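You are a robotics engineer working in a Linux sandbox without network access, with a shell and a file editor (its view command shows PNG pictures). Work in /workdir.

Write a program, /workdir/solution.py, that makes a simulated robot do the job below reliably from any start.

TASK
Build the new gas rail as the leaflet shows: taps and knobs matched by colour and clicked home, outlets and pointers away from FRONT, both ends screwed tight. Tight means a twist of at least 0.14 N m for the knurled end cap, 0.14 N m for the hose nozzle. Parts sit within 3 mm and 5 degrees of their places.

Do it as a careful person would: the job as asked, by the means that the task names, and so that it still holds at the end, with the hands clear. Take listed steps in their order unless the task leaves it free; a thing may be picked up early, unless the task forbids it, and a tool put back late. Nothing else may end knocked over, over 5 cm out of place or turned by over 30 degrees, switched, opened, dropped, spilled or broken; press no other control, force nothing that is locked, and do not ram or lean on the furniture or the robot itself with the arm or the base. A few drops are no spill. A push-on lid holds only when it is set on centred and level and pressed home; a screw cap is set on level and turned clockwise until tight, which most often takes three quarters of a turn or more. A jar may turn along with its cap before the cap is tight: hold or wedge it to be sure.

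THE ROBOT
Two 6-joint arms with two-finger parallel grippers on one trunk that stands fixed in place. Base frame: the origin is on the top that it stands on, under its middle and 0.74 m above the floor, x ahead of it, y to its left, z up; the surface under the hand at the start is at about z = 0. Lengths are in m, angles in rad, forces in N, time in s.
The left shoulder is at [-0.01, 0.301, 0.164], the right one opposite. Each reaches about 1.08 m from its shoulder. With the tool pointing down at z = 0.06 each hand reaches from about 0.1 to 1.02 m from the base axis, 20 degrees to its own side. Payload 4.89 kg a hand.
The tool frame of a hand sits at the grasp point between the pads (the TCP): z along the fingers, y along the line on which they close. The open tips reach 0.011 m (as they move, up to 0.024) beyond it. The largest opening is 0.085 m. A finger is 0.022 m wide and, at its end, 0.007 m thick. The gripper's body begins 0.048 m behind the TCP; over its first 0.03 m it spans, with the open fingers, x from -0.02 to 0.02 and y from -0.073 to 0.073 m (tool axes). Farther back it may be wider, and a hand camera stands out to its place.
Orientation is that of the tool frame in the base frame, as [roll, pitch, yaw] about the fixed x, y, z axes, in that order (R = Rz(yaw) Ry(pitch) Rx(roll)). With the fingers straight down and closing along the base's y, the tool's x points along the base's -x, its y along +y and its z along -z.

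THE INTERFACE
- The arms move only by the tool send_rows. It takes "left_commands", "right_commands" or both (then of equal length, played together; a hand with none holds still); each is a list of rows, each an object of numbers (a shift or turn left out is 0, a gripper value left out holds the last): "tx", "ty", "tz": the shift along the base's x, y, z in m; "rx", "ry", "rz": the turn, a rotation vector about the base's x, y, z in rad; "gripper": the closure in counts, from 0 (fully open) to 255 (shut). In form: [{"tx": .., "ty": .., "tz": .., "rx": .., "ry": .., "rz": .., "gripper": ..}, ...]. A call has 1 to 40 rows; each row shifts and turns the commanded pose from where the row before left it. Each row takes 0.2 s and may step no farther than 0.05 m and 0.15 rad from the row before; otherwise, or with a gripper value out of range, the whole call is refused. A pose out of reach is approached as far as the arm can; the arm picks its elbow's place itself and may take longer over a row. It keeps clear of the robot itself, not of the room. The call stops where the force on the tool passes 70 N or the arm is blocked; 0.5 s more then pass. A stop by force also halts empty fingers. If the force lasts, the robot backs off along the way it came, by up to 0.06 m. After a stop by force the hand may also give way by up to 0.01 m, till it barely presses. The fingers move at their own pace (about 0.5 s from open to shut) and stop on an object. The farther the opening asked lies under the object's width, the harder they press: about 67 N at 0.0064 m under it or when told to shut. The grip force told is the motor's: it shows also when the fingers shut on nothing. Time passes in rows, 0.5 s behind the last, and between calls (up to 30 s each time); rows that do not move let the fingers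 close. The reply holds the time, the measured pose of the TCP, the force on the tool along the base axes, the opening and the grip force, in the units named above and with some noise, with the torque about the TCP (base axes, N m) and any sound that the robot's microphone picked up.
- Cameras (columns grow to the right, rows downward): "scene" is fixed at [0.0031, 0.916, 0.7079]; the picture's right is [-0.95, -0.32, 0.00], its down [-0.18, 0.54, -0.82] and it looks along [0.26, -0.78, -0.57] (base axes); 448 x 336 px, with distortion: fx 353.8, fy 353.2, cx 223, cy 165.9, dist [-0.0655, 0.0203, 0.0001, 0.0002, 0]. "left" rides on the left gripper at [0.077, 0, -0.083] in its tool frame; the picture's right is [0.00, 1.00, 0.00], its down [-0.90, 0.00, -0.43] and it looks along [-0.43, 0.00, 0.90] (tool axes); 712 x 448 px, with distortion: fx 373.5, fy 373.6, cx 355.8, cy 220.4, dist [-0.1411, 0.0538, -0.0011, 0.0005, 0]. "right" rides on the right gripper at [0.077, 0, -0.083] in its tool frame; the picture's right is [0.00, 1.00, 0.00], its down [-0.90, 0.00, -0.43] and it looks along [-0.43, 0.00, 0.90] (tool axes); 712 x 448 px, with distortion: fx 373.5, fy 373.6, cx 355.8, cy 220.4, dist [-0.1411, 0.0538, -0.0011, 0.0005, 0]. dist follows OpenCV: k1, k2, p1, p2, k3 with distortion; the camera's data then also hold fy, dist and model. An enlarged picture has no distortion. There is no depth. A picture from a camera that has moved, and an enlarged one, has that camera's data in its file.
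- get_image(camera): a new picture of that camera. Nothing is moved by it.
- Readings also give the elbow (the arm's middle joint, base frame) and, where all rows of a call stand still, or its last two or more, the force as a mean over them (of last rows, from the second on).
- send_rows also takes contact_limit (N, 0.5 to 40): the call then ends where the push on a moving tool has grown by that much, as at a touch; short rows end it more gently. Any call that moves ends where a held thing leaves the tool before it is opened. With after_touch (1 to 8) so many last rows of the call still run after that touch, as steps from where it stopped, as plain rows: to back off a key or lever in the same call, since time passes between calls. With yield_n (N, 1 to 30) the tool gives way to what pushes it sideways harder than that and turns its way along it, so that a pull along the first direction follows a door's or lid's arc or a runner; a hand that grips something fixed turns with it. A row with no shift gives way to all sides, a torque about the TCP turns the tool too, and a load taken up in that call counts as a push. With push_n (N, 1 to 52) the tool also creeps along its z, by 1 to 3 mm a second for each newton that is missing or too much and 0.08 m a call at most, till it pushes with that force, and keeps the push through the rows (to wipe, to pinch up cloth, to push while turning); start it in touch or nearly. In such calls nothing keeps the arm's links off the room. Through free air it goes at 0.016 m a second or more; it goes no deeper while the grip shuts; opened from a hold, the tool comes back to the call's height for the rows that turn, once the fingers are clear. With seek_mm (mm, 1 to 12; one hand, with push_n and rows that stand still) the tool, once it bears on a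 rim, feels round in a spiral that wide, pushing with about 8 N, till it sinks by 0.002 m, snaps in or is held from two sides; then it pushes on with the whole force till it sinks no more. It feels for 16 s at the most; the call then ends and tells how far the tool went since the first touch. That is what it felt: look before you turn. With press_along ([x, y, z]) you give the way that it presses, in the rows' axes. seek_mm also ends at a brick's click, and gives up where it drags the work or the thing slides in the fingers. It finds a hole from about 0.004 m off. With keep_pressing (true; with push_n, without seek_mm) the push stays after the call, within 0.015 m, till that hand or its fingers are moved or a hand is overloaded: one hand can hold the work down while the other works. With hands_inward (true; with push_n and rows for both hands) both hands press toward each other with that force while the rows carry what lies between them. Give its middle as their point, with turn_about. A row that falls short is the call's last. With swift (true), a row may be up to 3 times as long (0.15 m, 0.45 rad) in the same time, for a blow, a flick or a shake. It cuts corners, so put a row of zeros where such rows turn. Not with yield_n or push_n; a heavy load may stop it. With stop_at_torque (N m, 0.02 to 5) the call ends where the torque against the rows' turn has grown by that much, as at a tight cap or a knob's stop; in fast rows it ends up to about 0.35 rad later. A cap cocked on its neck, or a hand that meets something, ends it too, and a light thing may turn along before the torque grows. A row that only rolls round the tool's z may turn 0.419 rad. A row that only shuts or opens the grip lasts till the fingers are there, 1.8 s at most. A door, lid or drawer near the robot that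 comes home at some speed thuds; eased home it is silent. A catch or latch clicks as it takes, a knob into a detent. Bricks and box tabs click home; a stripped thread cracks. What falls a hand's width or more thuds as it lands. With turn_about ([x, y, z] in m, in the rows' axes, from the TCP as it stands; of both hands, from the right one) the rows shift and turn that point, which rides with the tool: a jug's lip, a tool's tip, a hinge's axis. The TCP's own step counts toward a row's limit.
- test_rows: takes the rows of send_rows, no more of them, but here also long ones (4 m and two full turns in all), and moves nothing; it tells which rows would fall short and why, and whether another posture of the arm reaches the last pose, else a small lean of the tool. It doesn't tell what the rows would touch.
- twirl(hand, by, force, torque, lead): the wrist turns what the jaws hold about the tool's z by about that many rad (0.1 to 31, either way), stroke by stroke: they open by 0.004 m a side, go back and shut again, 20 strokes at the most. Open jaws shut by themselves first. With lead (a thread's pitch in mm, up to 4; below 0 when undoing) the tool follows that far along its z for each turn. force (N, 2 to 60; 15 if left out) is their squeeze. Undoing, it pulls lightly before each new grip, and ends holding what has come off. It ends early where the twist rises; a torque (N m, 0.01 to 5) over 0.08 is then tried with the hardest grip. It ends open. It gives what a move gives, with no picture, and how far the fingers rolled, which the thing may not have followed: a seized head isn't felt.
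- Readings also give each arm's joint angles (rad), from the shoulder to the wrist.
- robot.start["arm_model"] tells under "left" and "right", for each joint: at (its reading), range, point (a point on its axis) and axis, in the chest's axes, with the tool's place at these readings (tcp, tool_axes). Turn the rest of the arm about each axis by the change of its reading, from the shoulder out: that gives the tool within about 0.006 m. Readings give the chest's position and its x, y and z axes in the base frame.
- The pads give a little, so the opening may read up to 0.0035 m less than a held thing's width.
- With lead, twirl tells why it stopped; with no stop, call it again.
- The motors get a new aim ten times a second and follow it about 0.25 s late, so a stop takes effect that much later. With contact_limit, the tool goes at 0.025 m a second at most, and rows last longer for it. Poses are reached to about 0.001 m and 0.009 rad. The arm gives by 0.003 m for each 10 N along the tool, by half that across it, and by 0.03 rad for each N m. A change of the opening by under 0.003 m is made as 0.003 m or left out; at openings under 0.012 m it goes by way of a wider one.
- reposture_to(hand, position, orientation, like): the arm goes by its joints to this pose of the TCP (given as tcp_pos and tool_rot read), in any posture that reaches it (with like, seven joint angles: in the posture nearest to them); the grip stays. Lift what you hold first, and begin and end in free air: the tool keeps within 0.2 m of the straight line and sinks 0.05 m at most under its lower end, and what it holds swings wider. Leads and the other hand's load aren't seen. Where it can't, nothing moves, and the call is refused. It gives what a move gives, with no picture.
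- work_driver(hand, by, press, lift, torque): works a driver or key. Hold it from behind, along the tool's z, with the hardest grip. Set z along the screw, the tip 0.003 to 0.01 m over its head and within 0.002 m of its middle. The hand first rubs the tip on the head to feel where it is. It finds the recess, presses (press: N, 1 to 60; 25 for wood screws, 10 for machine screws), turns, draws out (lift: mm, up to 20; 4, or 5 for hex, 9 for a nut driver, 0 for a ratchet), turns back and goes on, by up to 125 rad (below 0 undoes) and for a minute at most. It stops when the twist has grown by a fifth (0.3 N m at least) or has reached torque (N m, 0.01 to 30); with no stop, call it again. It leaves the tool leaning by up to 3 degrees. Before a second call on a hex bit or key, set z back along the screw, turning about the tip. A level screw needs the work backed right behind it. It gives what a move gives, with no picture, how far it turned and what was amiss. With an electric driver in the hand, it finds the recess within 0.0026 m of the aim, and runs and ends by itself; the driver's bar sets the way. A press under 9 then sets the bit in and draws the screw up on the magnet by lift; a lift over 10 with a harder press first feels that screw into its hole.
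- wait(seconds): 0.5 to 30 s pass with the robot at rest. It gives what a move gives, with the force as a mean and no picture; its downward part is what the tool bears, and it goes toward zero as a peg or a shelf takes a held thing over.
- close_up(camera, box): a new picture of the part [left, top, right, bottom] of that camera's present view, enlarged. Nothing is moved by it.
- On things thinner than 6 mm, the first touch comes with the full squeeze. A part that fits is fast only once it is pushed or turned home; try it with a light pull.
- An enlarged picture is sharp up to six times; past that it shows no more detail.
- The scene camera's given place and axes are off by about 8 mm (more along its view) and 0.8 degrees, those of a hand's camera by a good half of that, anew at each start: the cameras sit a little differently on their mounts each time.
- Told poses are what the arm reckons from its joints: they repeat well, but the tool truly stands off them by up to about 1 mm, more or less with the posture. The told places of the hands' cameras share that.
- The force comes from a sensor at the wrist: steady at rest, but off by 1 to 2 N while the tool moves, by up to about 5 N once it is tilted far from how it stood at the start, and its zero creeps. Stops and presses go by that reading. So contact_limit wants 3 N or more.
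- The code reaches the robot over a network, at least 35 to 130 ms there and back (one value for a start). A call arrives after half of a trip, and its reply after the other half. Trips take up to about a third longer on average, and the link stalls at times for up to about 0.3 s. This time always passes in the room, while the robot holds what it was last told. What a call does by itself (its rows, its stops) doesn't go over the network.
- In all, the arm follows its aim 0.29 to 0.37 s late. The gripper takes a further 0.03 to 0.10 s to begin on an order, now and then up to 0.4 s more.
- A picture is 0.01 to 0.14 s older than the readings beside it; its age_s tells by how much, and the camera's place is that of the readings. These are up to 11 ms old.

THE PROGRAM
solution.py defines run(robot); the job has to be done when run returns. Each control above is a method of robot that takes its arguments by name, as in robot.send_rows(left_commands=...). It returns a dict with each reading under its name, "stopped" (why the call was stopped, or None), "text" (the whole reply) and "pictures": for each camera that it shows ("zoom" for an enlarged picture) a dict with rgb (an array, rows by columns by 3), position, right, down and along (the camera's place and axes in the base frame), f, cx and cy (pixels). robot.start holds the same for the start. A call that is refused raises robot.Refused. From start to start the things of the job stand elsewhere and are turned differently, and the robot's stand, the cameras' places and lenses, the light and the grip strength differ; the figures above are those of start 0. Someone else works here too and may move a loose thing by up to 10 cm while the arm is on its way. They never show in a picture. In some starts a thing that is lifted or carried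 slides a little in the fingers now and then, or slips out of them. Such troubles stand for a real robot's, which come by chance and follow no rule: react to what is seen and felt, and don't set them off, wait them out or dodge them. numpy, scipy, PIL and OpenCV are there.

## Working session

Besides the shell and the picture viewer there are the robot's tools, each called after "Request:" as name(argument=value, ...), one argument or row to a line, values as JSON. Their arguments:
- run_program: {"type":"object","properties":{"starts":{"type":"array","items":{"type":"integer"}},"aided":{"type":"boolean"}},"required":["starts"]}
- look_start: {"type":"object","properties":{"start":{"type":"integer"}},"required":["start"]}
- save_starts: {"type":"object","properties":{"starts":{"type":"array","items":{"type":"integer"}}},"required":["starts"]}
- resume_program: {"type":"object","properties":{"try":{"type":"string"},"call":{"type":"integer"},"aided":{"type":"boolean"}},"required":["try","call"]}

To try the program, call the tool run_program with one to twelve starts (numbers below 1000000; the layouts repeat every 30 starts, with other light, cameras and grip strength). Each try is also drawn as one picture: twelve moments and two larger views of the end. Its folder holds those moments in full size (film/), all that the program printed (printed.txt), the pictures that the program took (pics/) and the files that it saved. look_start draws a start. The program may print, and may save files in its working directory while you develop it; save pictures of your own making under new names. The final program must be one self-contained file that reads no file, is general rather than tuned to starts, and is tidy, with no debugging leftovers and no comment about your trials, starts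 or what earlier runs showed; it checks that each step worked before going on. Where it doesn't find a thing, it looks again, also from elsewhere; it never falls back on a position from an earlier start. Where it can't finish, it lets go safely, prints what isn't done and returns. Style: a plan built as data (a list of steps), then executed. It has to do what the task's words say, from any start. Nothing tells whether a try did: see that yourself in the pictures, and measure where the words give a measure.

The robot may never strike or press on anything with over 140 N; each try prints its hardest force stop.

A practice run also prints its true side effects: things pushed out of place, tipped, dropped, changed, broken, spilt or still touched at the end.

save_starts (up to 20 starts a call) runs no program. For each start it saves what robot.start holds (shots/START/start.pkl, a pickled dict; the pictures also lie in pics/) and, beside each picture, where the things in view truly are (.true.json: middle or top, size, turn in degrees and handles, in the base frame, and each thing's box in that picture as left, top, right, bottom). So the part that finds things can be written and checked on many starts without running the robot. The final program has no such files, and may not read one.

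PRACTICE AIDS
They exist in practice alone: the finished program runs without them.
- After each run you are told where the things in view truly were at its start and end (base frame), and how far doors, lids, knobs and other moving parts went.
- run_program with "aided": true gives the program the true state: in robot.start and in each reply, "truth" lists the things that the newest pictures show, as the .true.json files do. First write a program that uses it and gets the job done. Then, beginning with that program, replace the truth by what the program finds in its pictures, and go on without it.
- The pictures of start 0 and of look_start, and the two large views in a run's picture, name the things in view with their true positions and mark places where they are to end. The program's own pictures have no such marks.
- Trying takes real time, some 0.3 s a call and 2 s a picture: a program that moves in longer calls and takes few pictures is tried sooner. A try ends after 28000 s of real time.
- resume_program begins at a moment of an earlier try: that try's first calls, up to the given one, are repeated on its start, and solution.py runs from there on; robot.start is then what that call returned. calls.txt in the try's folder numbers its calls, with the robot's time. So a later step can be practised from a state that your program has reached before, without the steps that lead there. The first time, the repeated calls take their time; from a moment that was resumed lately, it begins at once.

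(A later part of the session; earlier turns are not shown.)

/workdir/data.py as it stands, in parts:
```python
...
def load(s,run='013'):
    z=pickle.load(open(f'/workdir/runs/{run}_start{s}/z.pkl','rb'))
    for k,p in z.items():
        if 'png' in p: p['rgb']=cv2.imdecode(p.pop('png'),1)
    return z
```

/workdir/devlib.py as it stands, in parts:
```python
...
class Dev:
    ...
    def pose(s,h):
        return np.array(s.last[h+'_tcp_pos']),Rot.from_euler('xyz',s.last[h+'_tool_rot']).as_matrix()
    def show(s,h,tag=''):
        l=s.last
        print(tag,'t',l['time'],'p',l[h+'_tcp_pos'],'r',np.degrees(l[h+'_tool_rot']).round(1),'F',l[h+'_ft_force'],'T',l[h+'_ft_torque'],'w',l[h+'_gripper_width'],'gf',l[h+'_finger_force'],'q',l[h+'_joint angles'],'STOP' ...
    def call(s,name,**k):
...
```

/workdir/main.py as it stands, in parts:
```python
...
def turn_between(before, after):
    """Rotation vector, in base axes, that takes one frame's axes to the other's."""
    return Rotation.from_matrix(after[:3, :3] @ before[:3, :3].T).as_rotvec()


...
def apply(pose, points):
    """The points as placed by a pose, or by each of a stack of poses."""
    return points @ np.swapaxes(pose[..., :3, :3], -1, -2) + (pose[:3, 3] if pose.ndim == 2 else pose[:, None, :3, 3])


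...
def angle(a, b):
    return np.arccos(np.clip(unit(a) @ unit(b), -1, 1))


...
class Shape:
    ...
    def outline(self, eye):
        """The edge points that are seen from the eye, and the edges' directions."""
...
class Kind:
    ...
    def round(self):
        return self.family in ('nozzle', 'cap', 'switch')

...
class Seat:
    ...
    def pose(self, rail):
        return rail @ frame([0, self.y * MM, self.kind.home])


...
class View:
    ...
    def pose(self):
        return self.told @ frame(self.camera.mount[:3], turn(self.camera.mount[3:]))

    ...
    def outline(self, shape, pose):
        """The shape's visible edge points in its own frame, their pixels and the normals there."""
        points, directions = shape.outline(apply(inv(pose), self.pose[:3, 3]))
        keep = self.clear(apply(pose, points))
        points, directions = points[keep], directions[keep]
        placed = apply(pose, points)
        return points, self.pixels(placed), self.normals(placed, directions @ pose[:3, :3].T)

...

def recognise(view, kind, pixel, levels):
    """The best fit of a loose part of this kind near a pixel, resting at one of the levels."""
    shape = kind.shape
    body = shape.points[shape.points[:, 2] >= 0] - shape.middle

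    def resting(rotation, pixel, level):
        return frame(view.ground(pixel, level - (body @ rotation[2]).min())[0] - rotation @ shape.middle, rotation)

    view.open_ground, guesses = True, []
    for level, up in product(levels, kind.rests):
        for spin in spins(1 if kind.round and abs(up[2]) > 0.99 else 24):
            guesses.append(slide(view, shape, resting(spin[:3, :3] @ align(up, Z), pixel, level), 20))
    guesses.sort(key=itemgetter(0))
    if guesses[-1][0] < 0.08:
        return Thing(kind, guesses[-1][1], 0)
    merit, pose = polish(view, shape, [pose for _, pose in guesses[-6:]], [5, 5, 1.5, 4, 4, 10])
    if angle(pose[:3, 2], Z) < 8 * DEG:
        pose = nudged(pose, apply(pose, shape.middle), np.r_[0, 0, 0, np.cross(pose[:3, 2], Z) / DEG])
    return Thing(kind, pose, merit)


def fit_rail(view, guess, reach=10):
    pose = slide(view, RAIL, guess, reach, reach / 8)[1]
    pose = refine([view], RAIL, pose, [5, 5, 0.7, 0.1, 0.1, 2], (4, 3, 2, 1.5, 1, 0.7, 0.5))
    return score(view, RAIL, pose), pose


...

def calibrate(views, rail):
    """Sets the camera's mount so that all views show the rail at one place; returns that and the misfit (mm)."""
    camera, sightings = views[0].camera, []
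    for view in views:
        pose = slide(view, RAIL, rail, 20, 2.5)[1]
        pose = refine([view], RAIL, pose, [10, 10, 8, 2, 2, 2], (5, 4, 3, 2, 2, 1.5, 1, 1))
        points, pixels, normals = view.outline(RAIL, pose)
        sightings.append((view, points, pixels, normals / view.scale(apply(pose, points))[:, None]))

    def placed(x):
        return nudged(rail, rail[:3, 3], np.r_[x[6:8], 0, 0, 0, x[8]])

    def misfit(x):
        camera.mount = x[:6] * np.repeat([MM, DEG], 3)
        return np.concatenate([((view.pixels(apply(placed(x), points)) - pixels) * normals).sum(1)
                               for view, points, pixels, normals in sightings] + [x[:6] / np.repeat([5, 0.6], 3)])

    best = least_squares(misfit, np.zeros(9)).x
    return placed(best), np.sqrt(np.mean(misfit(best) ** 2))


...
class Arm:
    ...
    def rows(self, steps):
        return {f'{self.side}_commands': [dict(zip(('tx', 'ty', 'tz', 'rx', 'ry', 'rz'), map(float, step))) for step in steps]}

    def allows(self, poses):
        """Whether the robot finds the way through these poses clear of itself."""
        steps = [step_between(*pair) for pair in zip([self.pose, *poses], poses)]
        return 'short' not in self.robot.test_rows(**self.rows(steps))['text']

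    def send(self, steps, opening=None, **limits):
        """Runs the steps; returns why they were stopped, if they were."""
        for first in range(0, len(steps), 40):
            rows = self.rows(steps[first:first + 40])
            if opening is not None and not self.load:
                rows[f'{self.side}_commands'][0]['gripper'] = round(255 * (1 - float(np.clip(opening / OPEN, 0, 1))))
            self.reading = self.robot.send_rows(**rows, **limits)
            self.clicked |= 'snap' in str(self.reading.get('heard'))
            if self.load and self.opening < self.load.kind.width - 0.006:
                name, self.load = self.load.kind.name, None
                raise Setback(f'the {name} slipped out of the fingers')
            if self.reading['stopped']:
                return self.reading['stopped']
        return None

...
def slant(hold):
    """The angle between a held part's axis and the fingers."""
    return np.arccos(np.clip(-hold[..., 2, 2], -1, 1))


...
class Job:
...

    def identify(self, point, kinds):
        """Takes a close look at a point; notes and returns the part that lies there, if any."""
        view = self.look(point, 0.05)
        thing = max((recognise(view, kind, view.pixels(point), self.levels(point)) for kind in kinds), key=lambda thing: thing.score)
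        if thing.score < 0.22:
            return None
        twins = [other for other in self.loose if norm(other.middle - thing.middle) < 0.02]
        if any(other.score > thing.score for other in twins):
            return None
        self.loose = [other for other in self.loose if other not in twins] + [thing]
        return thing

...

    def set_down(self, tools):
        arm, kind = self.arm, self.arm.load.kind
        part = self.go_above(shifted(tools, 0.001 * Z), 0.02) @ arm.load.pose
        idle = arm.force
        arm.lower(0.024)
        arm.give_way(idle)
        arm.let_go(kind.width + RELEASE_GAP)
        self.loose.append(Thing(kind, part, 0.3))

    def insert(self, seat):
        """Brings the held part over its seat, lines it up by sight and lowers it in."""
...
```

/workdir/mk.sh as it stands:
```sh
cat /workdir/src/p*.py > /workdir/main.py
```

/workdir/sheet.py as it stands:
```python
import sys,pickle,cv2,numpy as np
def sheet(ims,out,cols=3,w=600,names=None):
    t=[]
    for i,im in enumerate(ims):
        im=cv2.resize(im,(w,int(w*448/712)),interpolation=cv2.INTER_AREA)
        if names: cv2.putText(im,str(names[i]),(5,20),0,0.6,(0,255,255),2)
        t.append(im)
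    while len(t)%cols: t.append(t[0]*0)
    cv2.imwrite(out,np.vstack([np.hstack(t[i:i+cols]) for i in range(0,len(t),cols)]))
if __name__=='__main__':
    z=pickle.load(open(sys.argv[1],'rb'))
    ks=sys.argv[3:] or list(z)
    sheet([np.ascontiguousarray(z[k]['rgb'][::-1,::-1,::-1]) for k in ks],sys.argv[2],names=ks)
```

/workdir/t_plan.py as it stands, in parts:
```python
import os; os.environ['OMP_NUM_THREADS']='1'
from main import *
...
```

```bash
cd /workdir && cat > dev.py <<'E'
"""Development wrapper: logs to log.txt and saves overlays; main.py stays clean."""
import os; os.environ['OMP_NUM_THREADS']='1'; os.environ['OPENBLAS_NUM_THREADS']='1'
import sys,time,functools,traceback,importlib.util
import numpy as np, cv2
cv2.setNumThreads(1)
spec=importlib.util.spec_from_file_location('main','/workdir/main.py'); m=importlib.util.module_from_spec(spec); sys.modules['main']=m; spec.loader.exec_module(m)
np.set_printoptions(precision=1,suppress=True,linewidth=200)
S=dict(t=0,n=0,job=None,k=0,truth=None,depth=0)
LOG=open('log.txt','w')
def log(*a): print(f"{S['t']:6.1f} #{S['n']}",' '*S['depth'],*a,file=LOG,flush=True)
def P(p): return f"{p[:3,3]*1e3} tilt{m.angle(p[:3,2],m.Z)/m.DEG:.0f} z>{np.arctan2(p[1,2],p[0,2])/m.DEG:.0f} x>{np.arctan2(p[1,0],p[0,0])/m.DEG:.0f}"
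def draw(v,shape,pose,name,mm=45):
    im=np.ascontiguousarray(v.rgb[...,::-1]).copy()
    try:
        for u in v.outline(shape,pose)[1]: cv2.circle(im,tuple((u*16).round().astype(int)),16,(255,0,255),-1,cv2.LINE_AA,4)
    except Exception as e: pass
    S['k']+=1; f=f"o{S['k']:03d}_{name.replace(' ','_')}.jpg"; cv2.imwrite(f,im,[1,80]); return f
class Proxy:
    def __init__(s,r): s._r=r; s.start=r.start; s.Refused=r.Refused
    def __getattr__(s,name):
        def f(**k):
            r=getattr(s._r,name)(**k); S['t']=r.get('time',S['t'])
            if name=='send_rows':
                S['n']+=1; h='left' if 'left_commands' in k else 'right'; rows=k[h+'_commands']
                d=np.array([[x.get(c,0) for c in('tx','ty','tz','rx','ry','rz')] for x in rows]).sum(0)
                log('.',h[0],len(rows),d[:3]*1e3,f'{np.linalg.norm(d[3:]):.2f}',rows[0].get('gripper',''),{a:b for a,b in k.items() if 'comm' not in a} or '','->',np.array(r[h+'_tcp_pos'])*1e3,'F',r[h+'_ft_force'],'Tz',r[h+'_ft_torque'][2],'w',r[h+'_gripper_width'],r[h+'_finger_force'],'q',r[h+'_joint angles'][-1],r.get('heard') or '',(r['stopped'] or '')[:110].replace('stopped in ',''))
            elif name=='test_rows':
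                if 'short' in r['text']: log('oracle',r['text'][:200])
            if r.get('truth'): S['truth']=r['truth']['things'] if isinstance(r['truth'],dict) else r['truth']
            return r
        return f
def wrap(owner,name,after=None,before=None):
    fn=getattr(owner,name)
    @functools.wraps(fn)
    def g(*a,**k):
        if before: log(*before(*a,**k))
        S['depth']+=1
        try: r=fn(*a,**k)
        finally: S['depth']-=1
        if after: log(*after(r,*a,**k))
        return r
    setattr(owner,name,g)
def tr(p):
    if not S['truth']: return ''
    t=min((t for t in S['truth'] if 'centre' in t),key=lambda t:np.linalg.norm(t['centre']-p)); return f"TRUE {t['name']} {np.array(t['centre'])*1e3} y{t.get('yaw')} t{t.get('tilt')}"
last={}
_rec=m.recognise
def rec(v,kind,*a):
    t=_rec(v,kind,*a); last.setdefault('rec',[]).append((t,v)); return t
m.recognise=rec
def ident(r,job,point,kinds):
    c=last.pop('rec'); t,v=max(c,key=lambda x:x[0].score)
    return 'ID',t.kind.name,f'{t.score:.2f}','' if r else 'REJ',t.middle*1e3,P(t.pose).split('] ')[1],[round(float(x[0].score),2) for x in c],draw(v,t.kind.shape,t.pose,'id'),tr(t.middle)
wrap(m.Job,'identify',ident)
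_pol=m.polish
def pol(v,shape,guesses,*a,**k):
    r=_pol(v,shape,guesses,*a,**k); last['pol']=(v,shape,guesses[0],r)
    who=sys._getframe(1).f_code.co_name
    if who!='recognise':
        g=guesses[0]; ax=a[1] if len(a)>1 else np.eye(3)
        log('FIT',who,f'{r[0]:.2f}','d',(m.apply(r[1],shape.middle)-m.apply(g,shape.middle))@ax*1e3,m.turn_between(g,r[1])@ax/m.DEG,draw(v,shape,r[1],who))
    return r
m.polish=pol
wrap(m,'fit_rail',lambda r,v,g,*a:('RAIL',f'{r[0]:.2f}',r[1][:3,3]*1e3,(r[1][:3,3]-g[:3,3])*1e3,f'{np.arctan2(r[1][1,0],r[1][0,0])/m.DEG:.2f}',draw(v,m.RAIL,r[1],'rail') if r[0]<.5 else ''))
wrap(m,'calibrate',lambda r,v,g:('CAL',len(v),P(r[0]),f'{r[1]:.2f}',v[0].camera.mount[:3]*1e3,v[0].camera.mount[3:]/m.DEG,np.round(v[0].camera.tint,2).tolist()))
wrap(m.Job,'choose',lambda g,job,t,seat:('GRIP',t.kind.name,g.arm.side,f'cost {g.cost:.1f} lean {m.angle(g.tool[:3,2],-m.Z)/m.DEG:.0f} slant {m.slant(g.load.pose)/m.DEG:.0f} open {g.opening*1e3:.0f}','tool',g.tool[:3,3]*1e3,'hold',g.load.middle*1e3,g.load.pose[:3,2].round(2).tolist(),'goal',g.goals[0][:3,3]*1e3))
for n in('set_up','survey','put_on','screw','click','inspect','recover','insert','set_down','scan','regrip'):
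    wrap(m.Job,n,before=lambda job,*a,n=n:('==',n,*[x.kind.name if isinstance(x,m.Seat) else x if isinstance(x,(str,tuple)) else '' for x in a]))
for st in m.PLAN: st.actions=tuple(getattr(m.Job,a.__name__) for a in st.actions)
def _print(*a): log('!!',*a); print(f"{S['t']:.0f}",*a)
m.print=_print
def run(robot):
    try: m.run(Proxy(robot))
    except Exception: log(traceback.format_exc()); raise
    finally: log('cpu',time.process_time())
E
cat > solution.py <<'E'
import sys; sys.path.insert(0,'/workdir')
from dev import run
E
python -c "import solution"; rm -f log.txt
```

```text
(no output)
```

Request:
run_program(
  starts=[2],
  aided=true,
)

```text
start 2: the program ran to its end; ended at 6975 s after 1078 calls; force stops 0; side effects: none; picture: runs/015_start2/film.png
truly, at the start (base frame, m): ignition switch middle [0.416, 0.086, 0.018], turned -107.0 degrees; ignition switch middle [0.247, -0.123, 0.018], turned 86.0 degrees; ignition switch middle [0.153, -0.123, 0.014], turned 95.0 degrees; small gas tap middle [0.392, 0.338, 0.047], turned 0.0 degrees; small control knob middle [0.396, -0.259, 0.025], turned -164.0 degrees; medium gas tap middle [0.312, 0.338, 0.047], turned 0.0 degrees; medium control knob middle [0.295, -0.259, 0.025], turned 135.0 degrees; large gas tap middle [0.232, 0.338, 0.047], turned 0.0 degrees; large control knob middle [0.232, -0.24, 0.025], turned -80.0 degrees; knurled end cap middle [0.424, 0.257, 0.023], turned -84.0 degrees; hose nozzle middle [0.266, 0.424, 0.026], turned -33.0 degrees; wok hob leaflet middle [0.591, -0.155, 0.133], turned -90.0 degrees; gas rail leaflet middle [0.601, 0.332, 0.133], turned -90.0 degrees; orange t-shirt middle [0.318, -0.428, 0.036], its own corners (two of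 the hem, then the upper outer ends) [[0.322, -0.507, 0.005], [0.314, -0.435, 0.005], [0.416, -0.379, 0.005], [0.241, -0.483, 0.005]], the middle of its top edge [0.341, -0.344, 0.009], 21% lying open; washing basket middle [0.327, -0.431, 0.04], turned 0.0 degrees; new gas manifold middle [0.322, 0.08, 0.051], turned -90.0 degrees
truly, at the end (base frame, m): ignition switch middle [0.416, 0.086, 0.018], turned -107.0 degrees; ignition switch middle [0.247, -0.123, 0.018], turned 86.0 degrees; ignition switch middle [0.153, -0.123, 0.014], turned 95.0 degrees; small gas tap middle [0.328, 0.168, 0.103], turned -90.0 degrees; small control knob middle [0.396, -0.259, 0.025], turned -164.0 degrees; medium gas tap middle [0.312, 0.338, 0.047], turned 0.0 degrees; medium control knob middle [0.295, -0.259, 0.025], turned 135.0 degrees; large gas tap middle [0.232, 0.338, 0.047], turned 0.0 degrees; large control knob middle [0.232, -0.24, 0.025], turned -80.0 degrees; knurled end cap middle [0.319, 0.233, 0.085], turned -88.0 degrees; hose nozzle middle [0.322, -0.047, 0.099], turned 77.0 degrees
400 Setback: the rail was not where it had been
512 Setback: the rail was not where it had been
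624 Setback: the rail was not where it had been
741 Setback: the rail was not where it had been
827 Setback: the rail was not where it had been
1827 Setback: no green tap is to be seen
2683 Setback: no green tap is to be seen
3430 Setback: no green tap is to be seen
4273 Setback: no green tap is to be seen
5063 Setback: no green tap is to be seen
5961 Setback: no green tap is to be seen
6753 Setback: no green tap is to be seen
6975 Not done: click in the green tap; click in the white tap; set a switch on the blue tap; set a switch on the green tap; set a switch on the white tap; click on the blue knob; click on the green knob; click on the white knob
```

```bash
cd /workdir/runs/015_start2 && grep -v " \. [lr] " log.txt | cut -c1-210 | head -90
```

```text
   0.0 #0  == set_up right
   6.6 #2   RAIL 0.24 [323.1  82.3  -0.1] [-0.4  0.3 -0.1] -179.15 o001_rail.jpg
   6.6 #2   RAIL 0.46 [323.   82.4  -0.1] [-0.5  0.4 -0.1] 0.86 o002_rail.jpg
  19.2 #5   CAL 4 [321.   80.2  -0.1] tilt0 z>50 x>0 0.20 [-4.  -1.  -0.7] [0.1 0.1 0.5] [0.01, -0.05, 4.7]
  19.2 #5  == survey right
  19.2 #5   == scan (0.05, -0.22)
  25.1 #6    ID ignition switch 0.60  [414.   83.   24.5] tilt36 z>-132 x>47 [0.6] o003_id.jpg TRUE ignition switch [416.  86.  18.] y-107.0 t0
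  25.1 #6    ID blue knob 0.72  [ 395.5 -254.6   30.9] tilt180 z>-60 x>-3 [0.31, 0.72, 0.39, 0.23] o004_id.jpg TRUE small control knob [ 396. -259.   25.] y-164.0 t0
  25.1 #6    ID ignition switch 0.75  [ 158.2 -123.7   26.6] tilt91 z>-175 x>-174 [0.75] o005_id.jpg TRUE ignition switch [ 153. -123.   14.] y95.0 t90
  25.1 #6    ID ignition switch 0.61  [ 247.6 -122.2   22. ] tilt18 z>-104 x>75 [0.61] o006_id.jpg TRUE ignition switch [ 247. -123.   18.] y86.0 t0
  25.1 #6    ID green knob 0.67  [ 298.1 -255.3   31. ] tilt180 z>122 x>-33 [0.0, 0.28, 0.0, 0.0, 0.0, 0.28, 0.67, 0.42] o007_id.jpg TRUE medium control knob [ 295. -259.   25.] y135.0 t0
  25.1 #6    ID white knob 0.73  [ 232.1 -240.1   20. ] tilt0 z>44 x>10 [0.26, 0.19, 0.32, 0.73] o008_id.jpg TRUE large control knob [ 232. -240.   25.] y-80.0 t0
  25.1 #6    ID end cap 0.45  [421.  257.3  23.1] tilt0 z>-46 x>1 [0.45] o009_id.jpg TRUE knurled end cap [424. 257.  23.] y-84.0 t0
  25.1 #6    ID end cap 0.21 REJ [ 182.  -346.5   11. ] tilt0 z>140 x>1 [0.21, 0.0, 0.0, 0.0] o010_id.jpg TRUE large control knob [ 232. -240.   25.] y-80.0 t0
  25.1 #6    ID end cap 0.18 REJ [490.8  17.2  12.8] tilt89 z>-137 x>45 [0.18] o011_id.jpg TRUE ignition switch [416.  86.  18.] y-107.0 t0
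  25.1 #6   == scan (-0.08, -0.2)
  92.8 #7    ID end cap 0.17 REJ [ 196.4 -341.9   23. ] tilt0 z>170 x>-0 [0.17, 0.09, 0.09, 0.09] o012_id.jpg TRUE large control knob [ 232. -240.   25.] y-80.0 t0
  92.8 #7    ID end cap 0.26  [15.6 54.8 11. ] tilt180 z>75 x>-62 [0.26, 0.12, 0.13, 0.12] o013_id.jpg TRUE ignition switch [ 153. -123.   14.] y95.0 t90
  92.8 #7    ID end cap 0.80  [ 421.7 -279.7   24.8] tilt91 z>72 x>72 [0.8] o014_id.jpg TRUE small control knob [ 396. -259.   25.] y-164.0 t0
  92.8 #7  == set_up left
 122.5 #9   RAIL 0.24 [318.3  75.8  -0.8] [-0.9  0.3 -0.8] -179.70 o015_rail.jpg
 122.5 #9   RAIL 0.45 [318.3  75.8  -0.9] [-0.9  0.3 -0.9] 0.30 o016_rail.jpg
 134.1 #12   CAL 4 [321.4  79.4  -0.9] tilt0 z>13 x>-0 0.13 [-0.5 -0.3 -0.6] [-0.4  0.4  0.6] [-0.01, -0.06, 4.63]
 134.1 #12  == survey left
 134.1 #12   == scan (0.05, 0.27)
 140.3 #13    ID hose nozzle 0.53  [254.3 431.3  25.7] tilt89 z>-37 x>151 [0.53, 0.0, 0.0, 0.22] o017_id.jpg TRUE hose nozzle [266. 424.  26.] y-33.0 t90
 140.3 #13    ID white tap 0.58  [231.9 330.3  40.2] tilt0 z>-134 x>90 [0.0, 0.0, 0.1, 0.58] o018_id.jpg TRUE large gas tap [232. 338.  47.] y0.0 t0
 140.3 #13    ID white tap 0.67  [312.  329.5  39.8] tilt0 z>180 x>91 [0.18, 0.47, 0.55, 0.67] o019_id.jpg TRUE medium gas tap [312. 338.  47.] y0.0 t0
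 140.3 #13    ID blue tap 0.71  [391.4 329.1  40.2] tilt0 z>169 x>90 [0.29, 0.71, 0.7, 0.56] o020_id.jpg TRUE small gas tap [392. 338.  47.] y0.0 t0
 140.3 #13    ID blue tap 0.18 REJ [391.4 343.7  39.8] tilt0 z>117 x>-90 [0.17, 0.18, 0.17, 0.17] o021_id.jpg TRUE small gas tap [392. 338.  47.] y0.0 t0
 140.3 #13    ID end cap 0.11 REJ [364.1 293.1  24.8] tilt96 z>90 x>90 [0.11] o022_id.jpg TRUE small gas tap [392. 338.  47.] y0.0 t0
 140.3 #13    ID end cap 0.17 REJ [256.5 558.6  11. ] tilt178 z>142 x>-62 [0.17] o023_id.jpg TRUE checked tea towel [355. 620.  21.] yNone tNone
 140.3 #13    ID end cap 0.12 REJ [352.2 365.2  24.8] tilt91 z>-90 x>-88 [0.12] o024_id.jpg TRUE small gas tap [392. 338.  47.] y0.0 t0
 140.3 #13    ID end cap 0.15 REJ [505.1  47.4  11. ] tilt180 z>-96 x>-62 [0.15] o025_id.jpg TRUE ignition switch [416.  86.  18.] y-107.0 t0
 140.3 #13    ID ignition switch 0.16 REJ [375.4 552.7  14.7] tilt90 z>-147 x>-145 [0.16] o026_id.jpg TRUE checked tea towel [355. 620.  21.] yNone tNone
 140.3 #13   == scan (0.06, 0)
 254.9 #14    ID end cap 0.33  [ 195.2 -327.5   24.8] tilt90 z>75 x>-61 [0.33, 0.17, 0.23, 0.15] o027_id.jpg TRUE large control knob [ 232. -240.   25.] y-80.0 t0
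 254.9 #14    ID white tap 0.14 REJ [393.8 308.2  40. ] tilt0 z>115 x>90 [0.0, 0.13, 0.0, 0.14] o028_id.jpg TRUE small gas tap [392. 338.  47.] y0.0 t0
 254.9 #14    ID end cap 0.34  [ 460.  -329.2   24.8] tilt90 z>104 x>-82 [0.34, 0.18, 0.21, 0.18] o029_id.jpg TRUE small control knob [ 396. -259.   25.] y-164.0 t0
 254.9 #14    ID white tap 0.09 REJ [326.7 316.2  41. ] tilt90 z>1 x>91 [0.0, 0.09, 0.0, 0.0, 0.09] o030_id.jpg TRUE medium gas tap [312. 338.  47.] y0.0 t0
 254.9 #14    ID end cap 0.21 REJ [507.1  33.7  24.8] tilt93 z>84 x>85 [0.21] o031_id.jpg TRUE ignition switch [416.  86.  18.] y-107.0 t0
 254.9 #14    ID end cap 0.07 REJ [236.9 310.3  40.8] tilt89 z>-166 x>15 [0.0, 0.07, 0.0, 0.0, 0.0] o032_id.jpg TRUE large gas tap [232. 338.  47.] y0.0 t0
 254.9 #14  == put_on hose nozzle
 254.9 #14   GRIP hose nozzle left cost 2.5 lean 30 slant 59 open 43 tool [263.8 424.1  38.4] hold [-4. -0. 17.] [0.86, -0.0, -0.51] goal [321.1 -60.6  73.2]
 381.0 #15   ID hose nozzle 0.38  [254.2 431.   25.8] tilt89 z>-33 x>148 [0.38] o033_id.jpg TRUE hose nozzle [266. 424.  26.] y-33.0 t90
 381.0 #15   GRIP hose nozzle left cost 2.3 lean 30 slant 59 open 43 tool [264.2 424.5  38.5] hold [-4. -0. 17.] [0.85, 0.0, -0.52] goal [321.1 -60.6  73.2]
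 388.2 #18   == insert hose nozzle
 396.8 #20    RAIL 0.15 [319.8  79.   -0.8] [-1.5 -0.4  0.1] 0.60 o034_rail.jpg
 400.2 #21    RAIL 0.38 [321.8  79.6  -0.7] [-0.9  0.6 -0.7] -0.15 o035_rail.jpg
 400.2 #21    RAIL 0.20 [321.1  79.3  -1.1] [-1.6  0.3 -1.1] -179.99 o036_rail.jpg
 400.2 #21  !! Setback: the rail was not where it had been
 400.2 #21  == recover
 400.2 #21   == set_down 
 411.5 #25   == scan (np.float64(-0.007738766180910836), np.float64(0.3))
 418.8 #27    ID hose nozzle 0.59  [249.4 426.8  25.4] tilt88 z>-35 x>148 [0.59, 0.21, 0.25, 0.26] o037_id.jpg TRUE hose nozzle [261. 419.  26.] y-127.0 t88
 418.8 #27    ID end cap 0.20 REJ [ 77.9 359.9  11. ] tilt0 z>-75 x>-1 [0.2, 0.08, 0.07, 0.1] o038_id.jpg TRUE large gas tap [232. 338.  47.] y0.0 t0
 418.8 #27    ID end cap 0.20 REJ [ 88.4 474.7  11. ] tilt0 z>108 x>0 [0.2, 0.11, 0.11, 0.11] o039_id.jpg TRUE hose nozzle [261. 419.  26.] y-127.0 t88
 418.8 #27    ID white tap 0.19 REJ [222.3 340.8  40.9] tilt90 z>167 x>-103 [0.11, 0.13, 0.14, 0.19] o040_id.jpg TRUE large gas tap [232. 338.  47.] y0.0 t0
 418.8 #27    ID end cap 0.12 REJ [334.3 325.9  24.8] tilt91 z>180 x>180 [0.12] o041_id.jpg TRUE medium gas tap [312. 338.  47.] y0.0 t0
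 418.8 #27  == put_on hose nozzle
 418.8 #27   GRIP hose nozzle left cost 2.4 lean 30 slant 58 open 43 tool [259.2 419.9  38.1] hold [-4. -0. 17.] [0.85, -0.0, -0.53] goal [321.5 -60.4  73.4]
 491.6 #28   ID hose nozzle 0.63  [249.3 425.8  26.4] tilt88 z>-33 x>142 [0.63] o042_id.jpg TRUE hose nozzle [261. 419.  26.] y-127.0 t88
 491.6 #28   GRIP hose nozzle left cost 2.3 lean 30 slant 58 open 43 tool [259.3 419.3  39.1] hold [-4. -0. 17.] [0.85, -0.0, -0.53] goal [321.5 -60.4  73.4]
 499.6 #31   == insert hose nozzle
 508.4 #33    RAIL 0.15 [323.3  79.   -0.7] [ 1.6 -0.6 -0. ] -0.67 o043_rail.jpg
 511.5 #34    RAIL 0.19 [321.4  79.2  -0.8] [-0.7  0.4 -0.8] 179.78 o044_rail.jpg
 511.5 #34    RAIL 0.39 [321.4  79.3  -0.8] [-0.7  0.4 -0.8] -0.22 o045_rail.jpg
 511.5 #34  !! Setback: the rail was not where it had been
 511.5 #34  == recover
 511.5 #34   == set_down 
 522.9 #38   == scan (np.float64(-0.012714158001180073), np.float64(0.3))
 530.3 #40    ID hose nozzle 0.60  [248.3 427.3  25.4] tilt86 z>-34 x>146 [0.6, 0.23, 0.2, 0.27] o046_id.jpg TRUE hose nozzle [260. 420.  26.] y-132.0 t86
 530.3 #40    ID end cap 0.20 REJ [ 99.4 369.8  11. ] tilt177 z>100 x>-62 [0.2, 0.08, 0.07, 0.09] o047_id.jpg TRUE large gas tap [232. 338.  47.] y0.0 t0
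 530.3 #40    ID end cap 0.18 REJ [ 89.6 475.2  11. ] tilt0 z>-167 x>0 [0.18, 0.13, 0.11, 0.11] o048_id.jpg TRUE hose nozzle [260. 420.  26.] y-132.0 t86
 530.3 #40    ID blue tap 0.18 REJ [391.1 343.6  40. ] tilt0 z>109 x>-89 [0.17, 0.18, 0.18, 0.17] o049_id.jpg TRUE small gas tap [392. 338.  47.] y0.0 t0
 530.3 #40    ID end cap 0.12 REJ [335.1 326.   24.8] tilt92 z>-178 x>-178 [0.12] o050_id.jpg TRUE medium gas tap [312. 338.  47.] y0.0 t0
 530.3 #40    ID end cap 0.17 REJ [256.3 557.3  11. ] tilt179 z>168 x>-62 [0.17] o051_id.jpg TRUE checked tea towel [355. 620.  21.] yNone tNone
 530.3 #40  == put_on hose nozzle
 530.3 #40   GRIP hose nozzle left cost 2.3 lean 30 slant 56 open 43 tool [258.8 420.1  39.4] hold [-4.  -0.  18.5] [0.83, -0.0, -0.56] goal [320.9 -60.7  73.3]
 605.0 #41   ID hose nozzle 0.65  [248.7 425.8  26.4] tilt86 z>-33 x>145 [0.65] o052_id.jpg TRUE hose nozzle [260. 420.  26.] y-132.0 t86
 605.0 #41   GRIP hose nozzle left cost 2.2 lean 30 slant 56 open 43 tool [259.4 418.9  40.4] hold [-4.  -0.  18.5] [0.83, 0.0, -0.56] goal [320.9 -60.7  73.3]
 612.1 #44   == insert hose nozzle
 620.6 #46    RAIL 0.18 [322.2  79.   -0.8] [ 0.8 -0.3 -0. ] -0.29 o053_rail.jpg
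 624.1 #47    RAIL 0.39 [321.3  79.7  -0.7] [-0.9  0.9 -0.7] -0.20 o054_rail.jpg
 624.1 #47    RAIL 0.20 [320.6  79.2  -1. ] [-1.6  0.4 -1. ] 179.79 o055_rail.jpg
 624.1 #47  !! Setback: the rail was not where it had been
 624.1 #47  == recover
 624.1 #47   == set_down 
 635.2 #51   == scan (np.float64(-0.01280829717478442), np.float64(0.3))
 642.5 #53    ID hose nozzle 0.62  [245.8 426.9  25.4] tilt86 z>-34 x>148 [0.62, 0.22, 0.22, 0.26] o056_id.jpg TRUE hose nozzle [258. 420.  26.] y-132.0 t86
```

```bash
cd /workdir && cat > ov.py <<'E'
import sys,glob,cv2
from sheet import sheet
d=glob.glob(f'/workdir/runs/{sys.argv[1]}*')[0] if '/' not in sys.argv[1] else sys.argv[1]
fs=[glob.glob(f'{d}/o{int(k):03d}_*.jpg')[0] for k in sys.argv[2:]]
n=len(fs); cols=1 if n==1 else 2 if n<=4 else 3 if n<=9 else 4
sheet([cv2.imread(f) for f in fs],'/workdir/v/a.png',cols=cols,w=712 if n<=4 else 520 if n<=9 else 400,names=[f.split('/')[-1][:-4] for f in fs])
E
python ov.py 015 2 3 4 5 14 19 27 33 34; tail -1 runs/015_start2/log.txt; grep -n "put_on\|== screw\|== click" runs/015_start2/log.txt | head -20 | cut -c1-80
```

```text
6974.9 #306  cpu 6866.825283428
57: 254.9 #14  == put_on hose nozzle
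87: 418.8 #27  == put_on hose nozzle
118: 530.3 #40  == put_on hose nozzle
149: 642.5 #53  == put_on hose nozzle
178: 759.9 #66  == put_on hose nozzle
208: 845.3 #79  == put_on hose nozzle
226: 961.0 #90  == screw hose nozzle
260:1016.6 #117  == put_on end cap
304:1093.4 #150  == screw end cap
338:1147.3 #177  == put_on blue tap
355:1191.1 #187  == click blue tap
372:1204.3 #200  == put_on green tap
458:1946.0 #215  == put_on green tap
542:2752.6 #230  == put_on green tap
633:3525.2 #245  == put_on green tap
717:4345.6 #260  == put_on green tap
806:5141.8 #275  == put_on green tap
894:6031.2 #290  == put_on green tap
```

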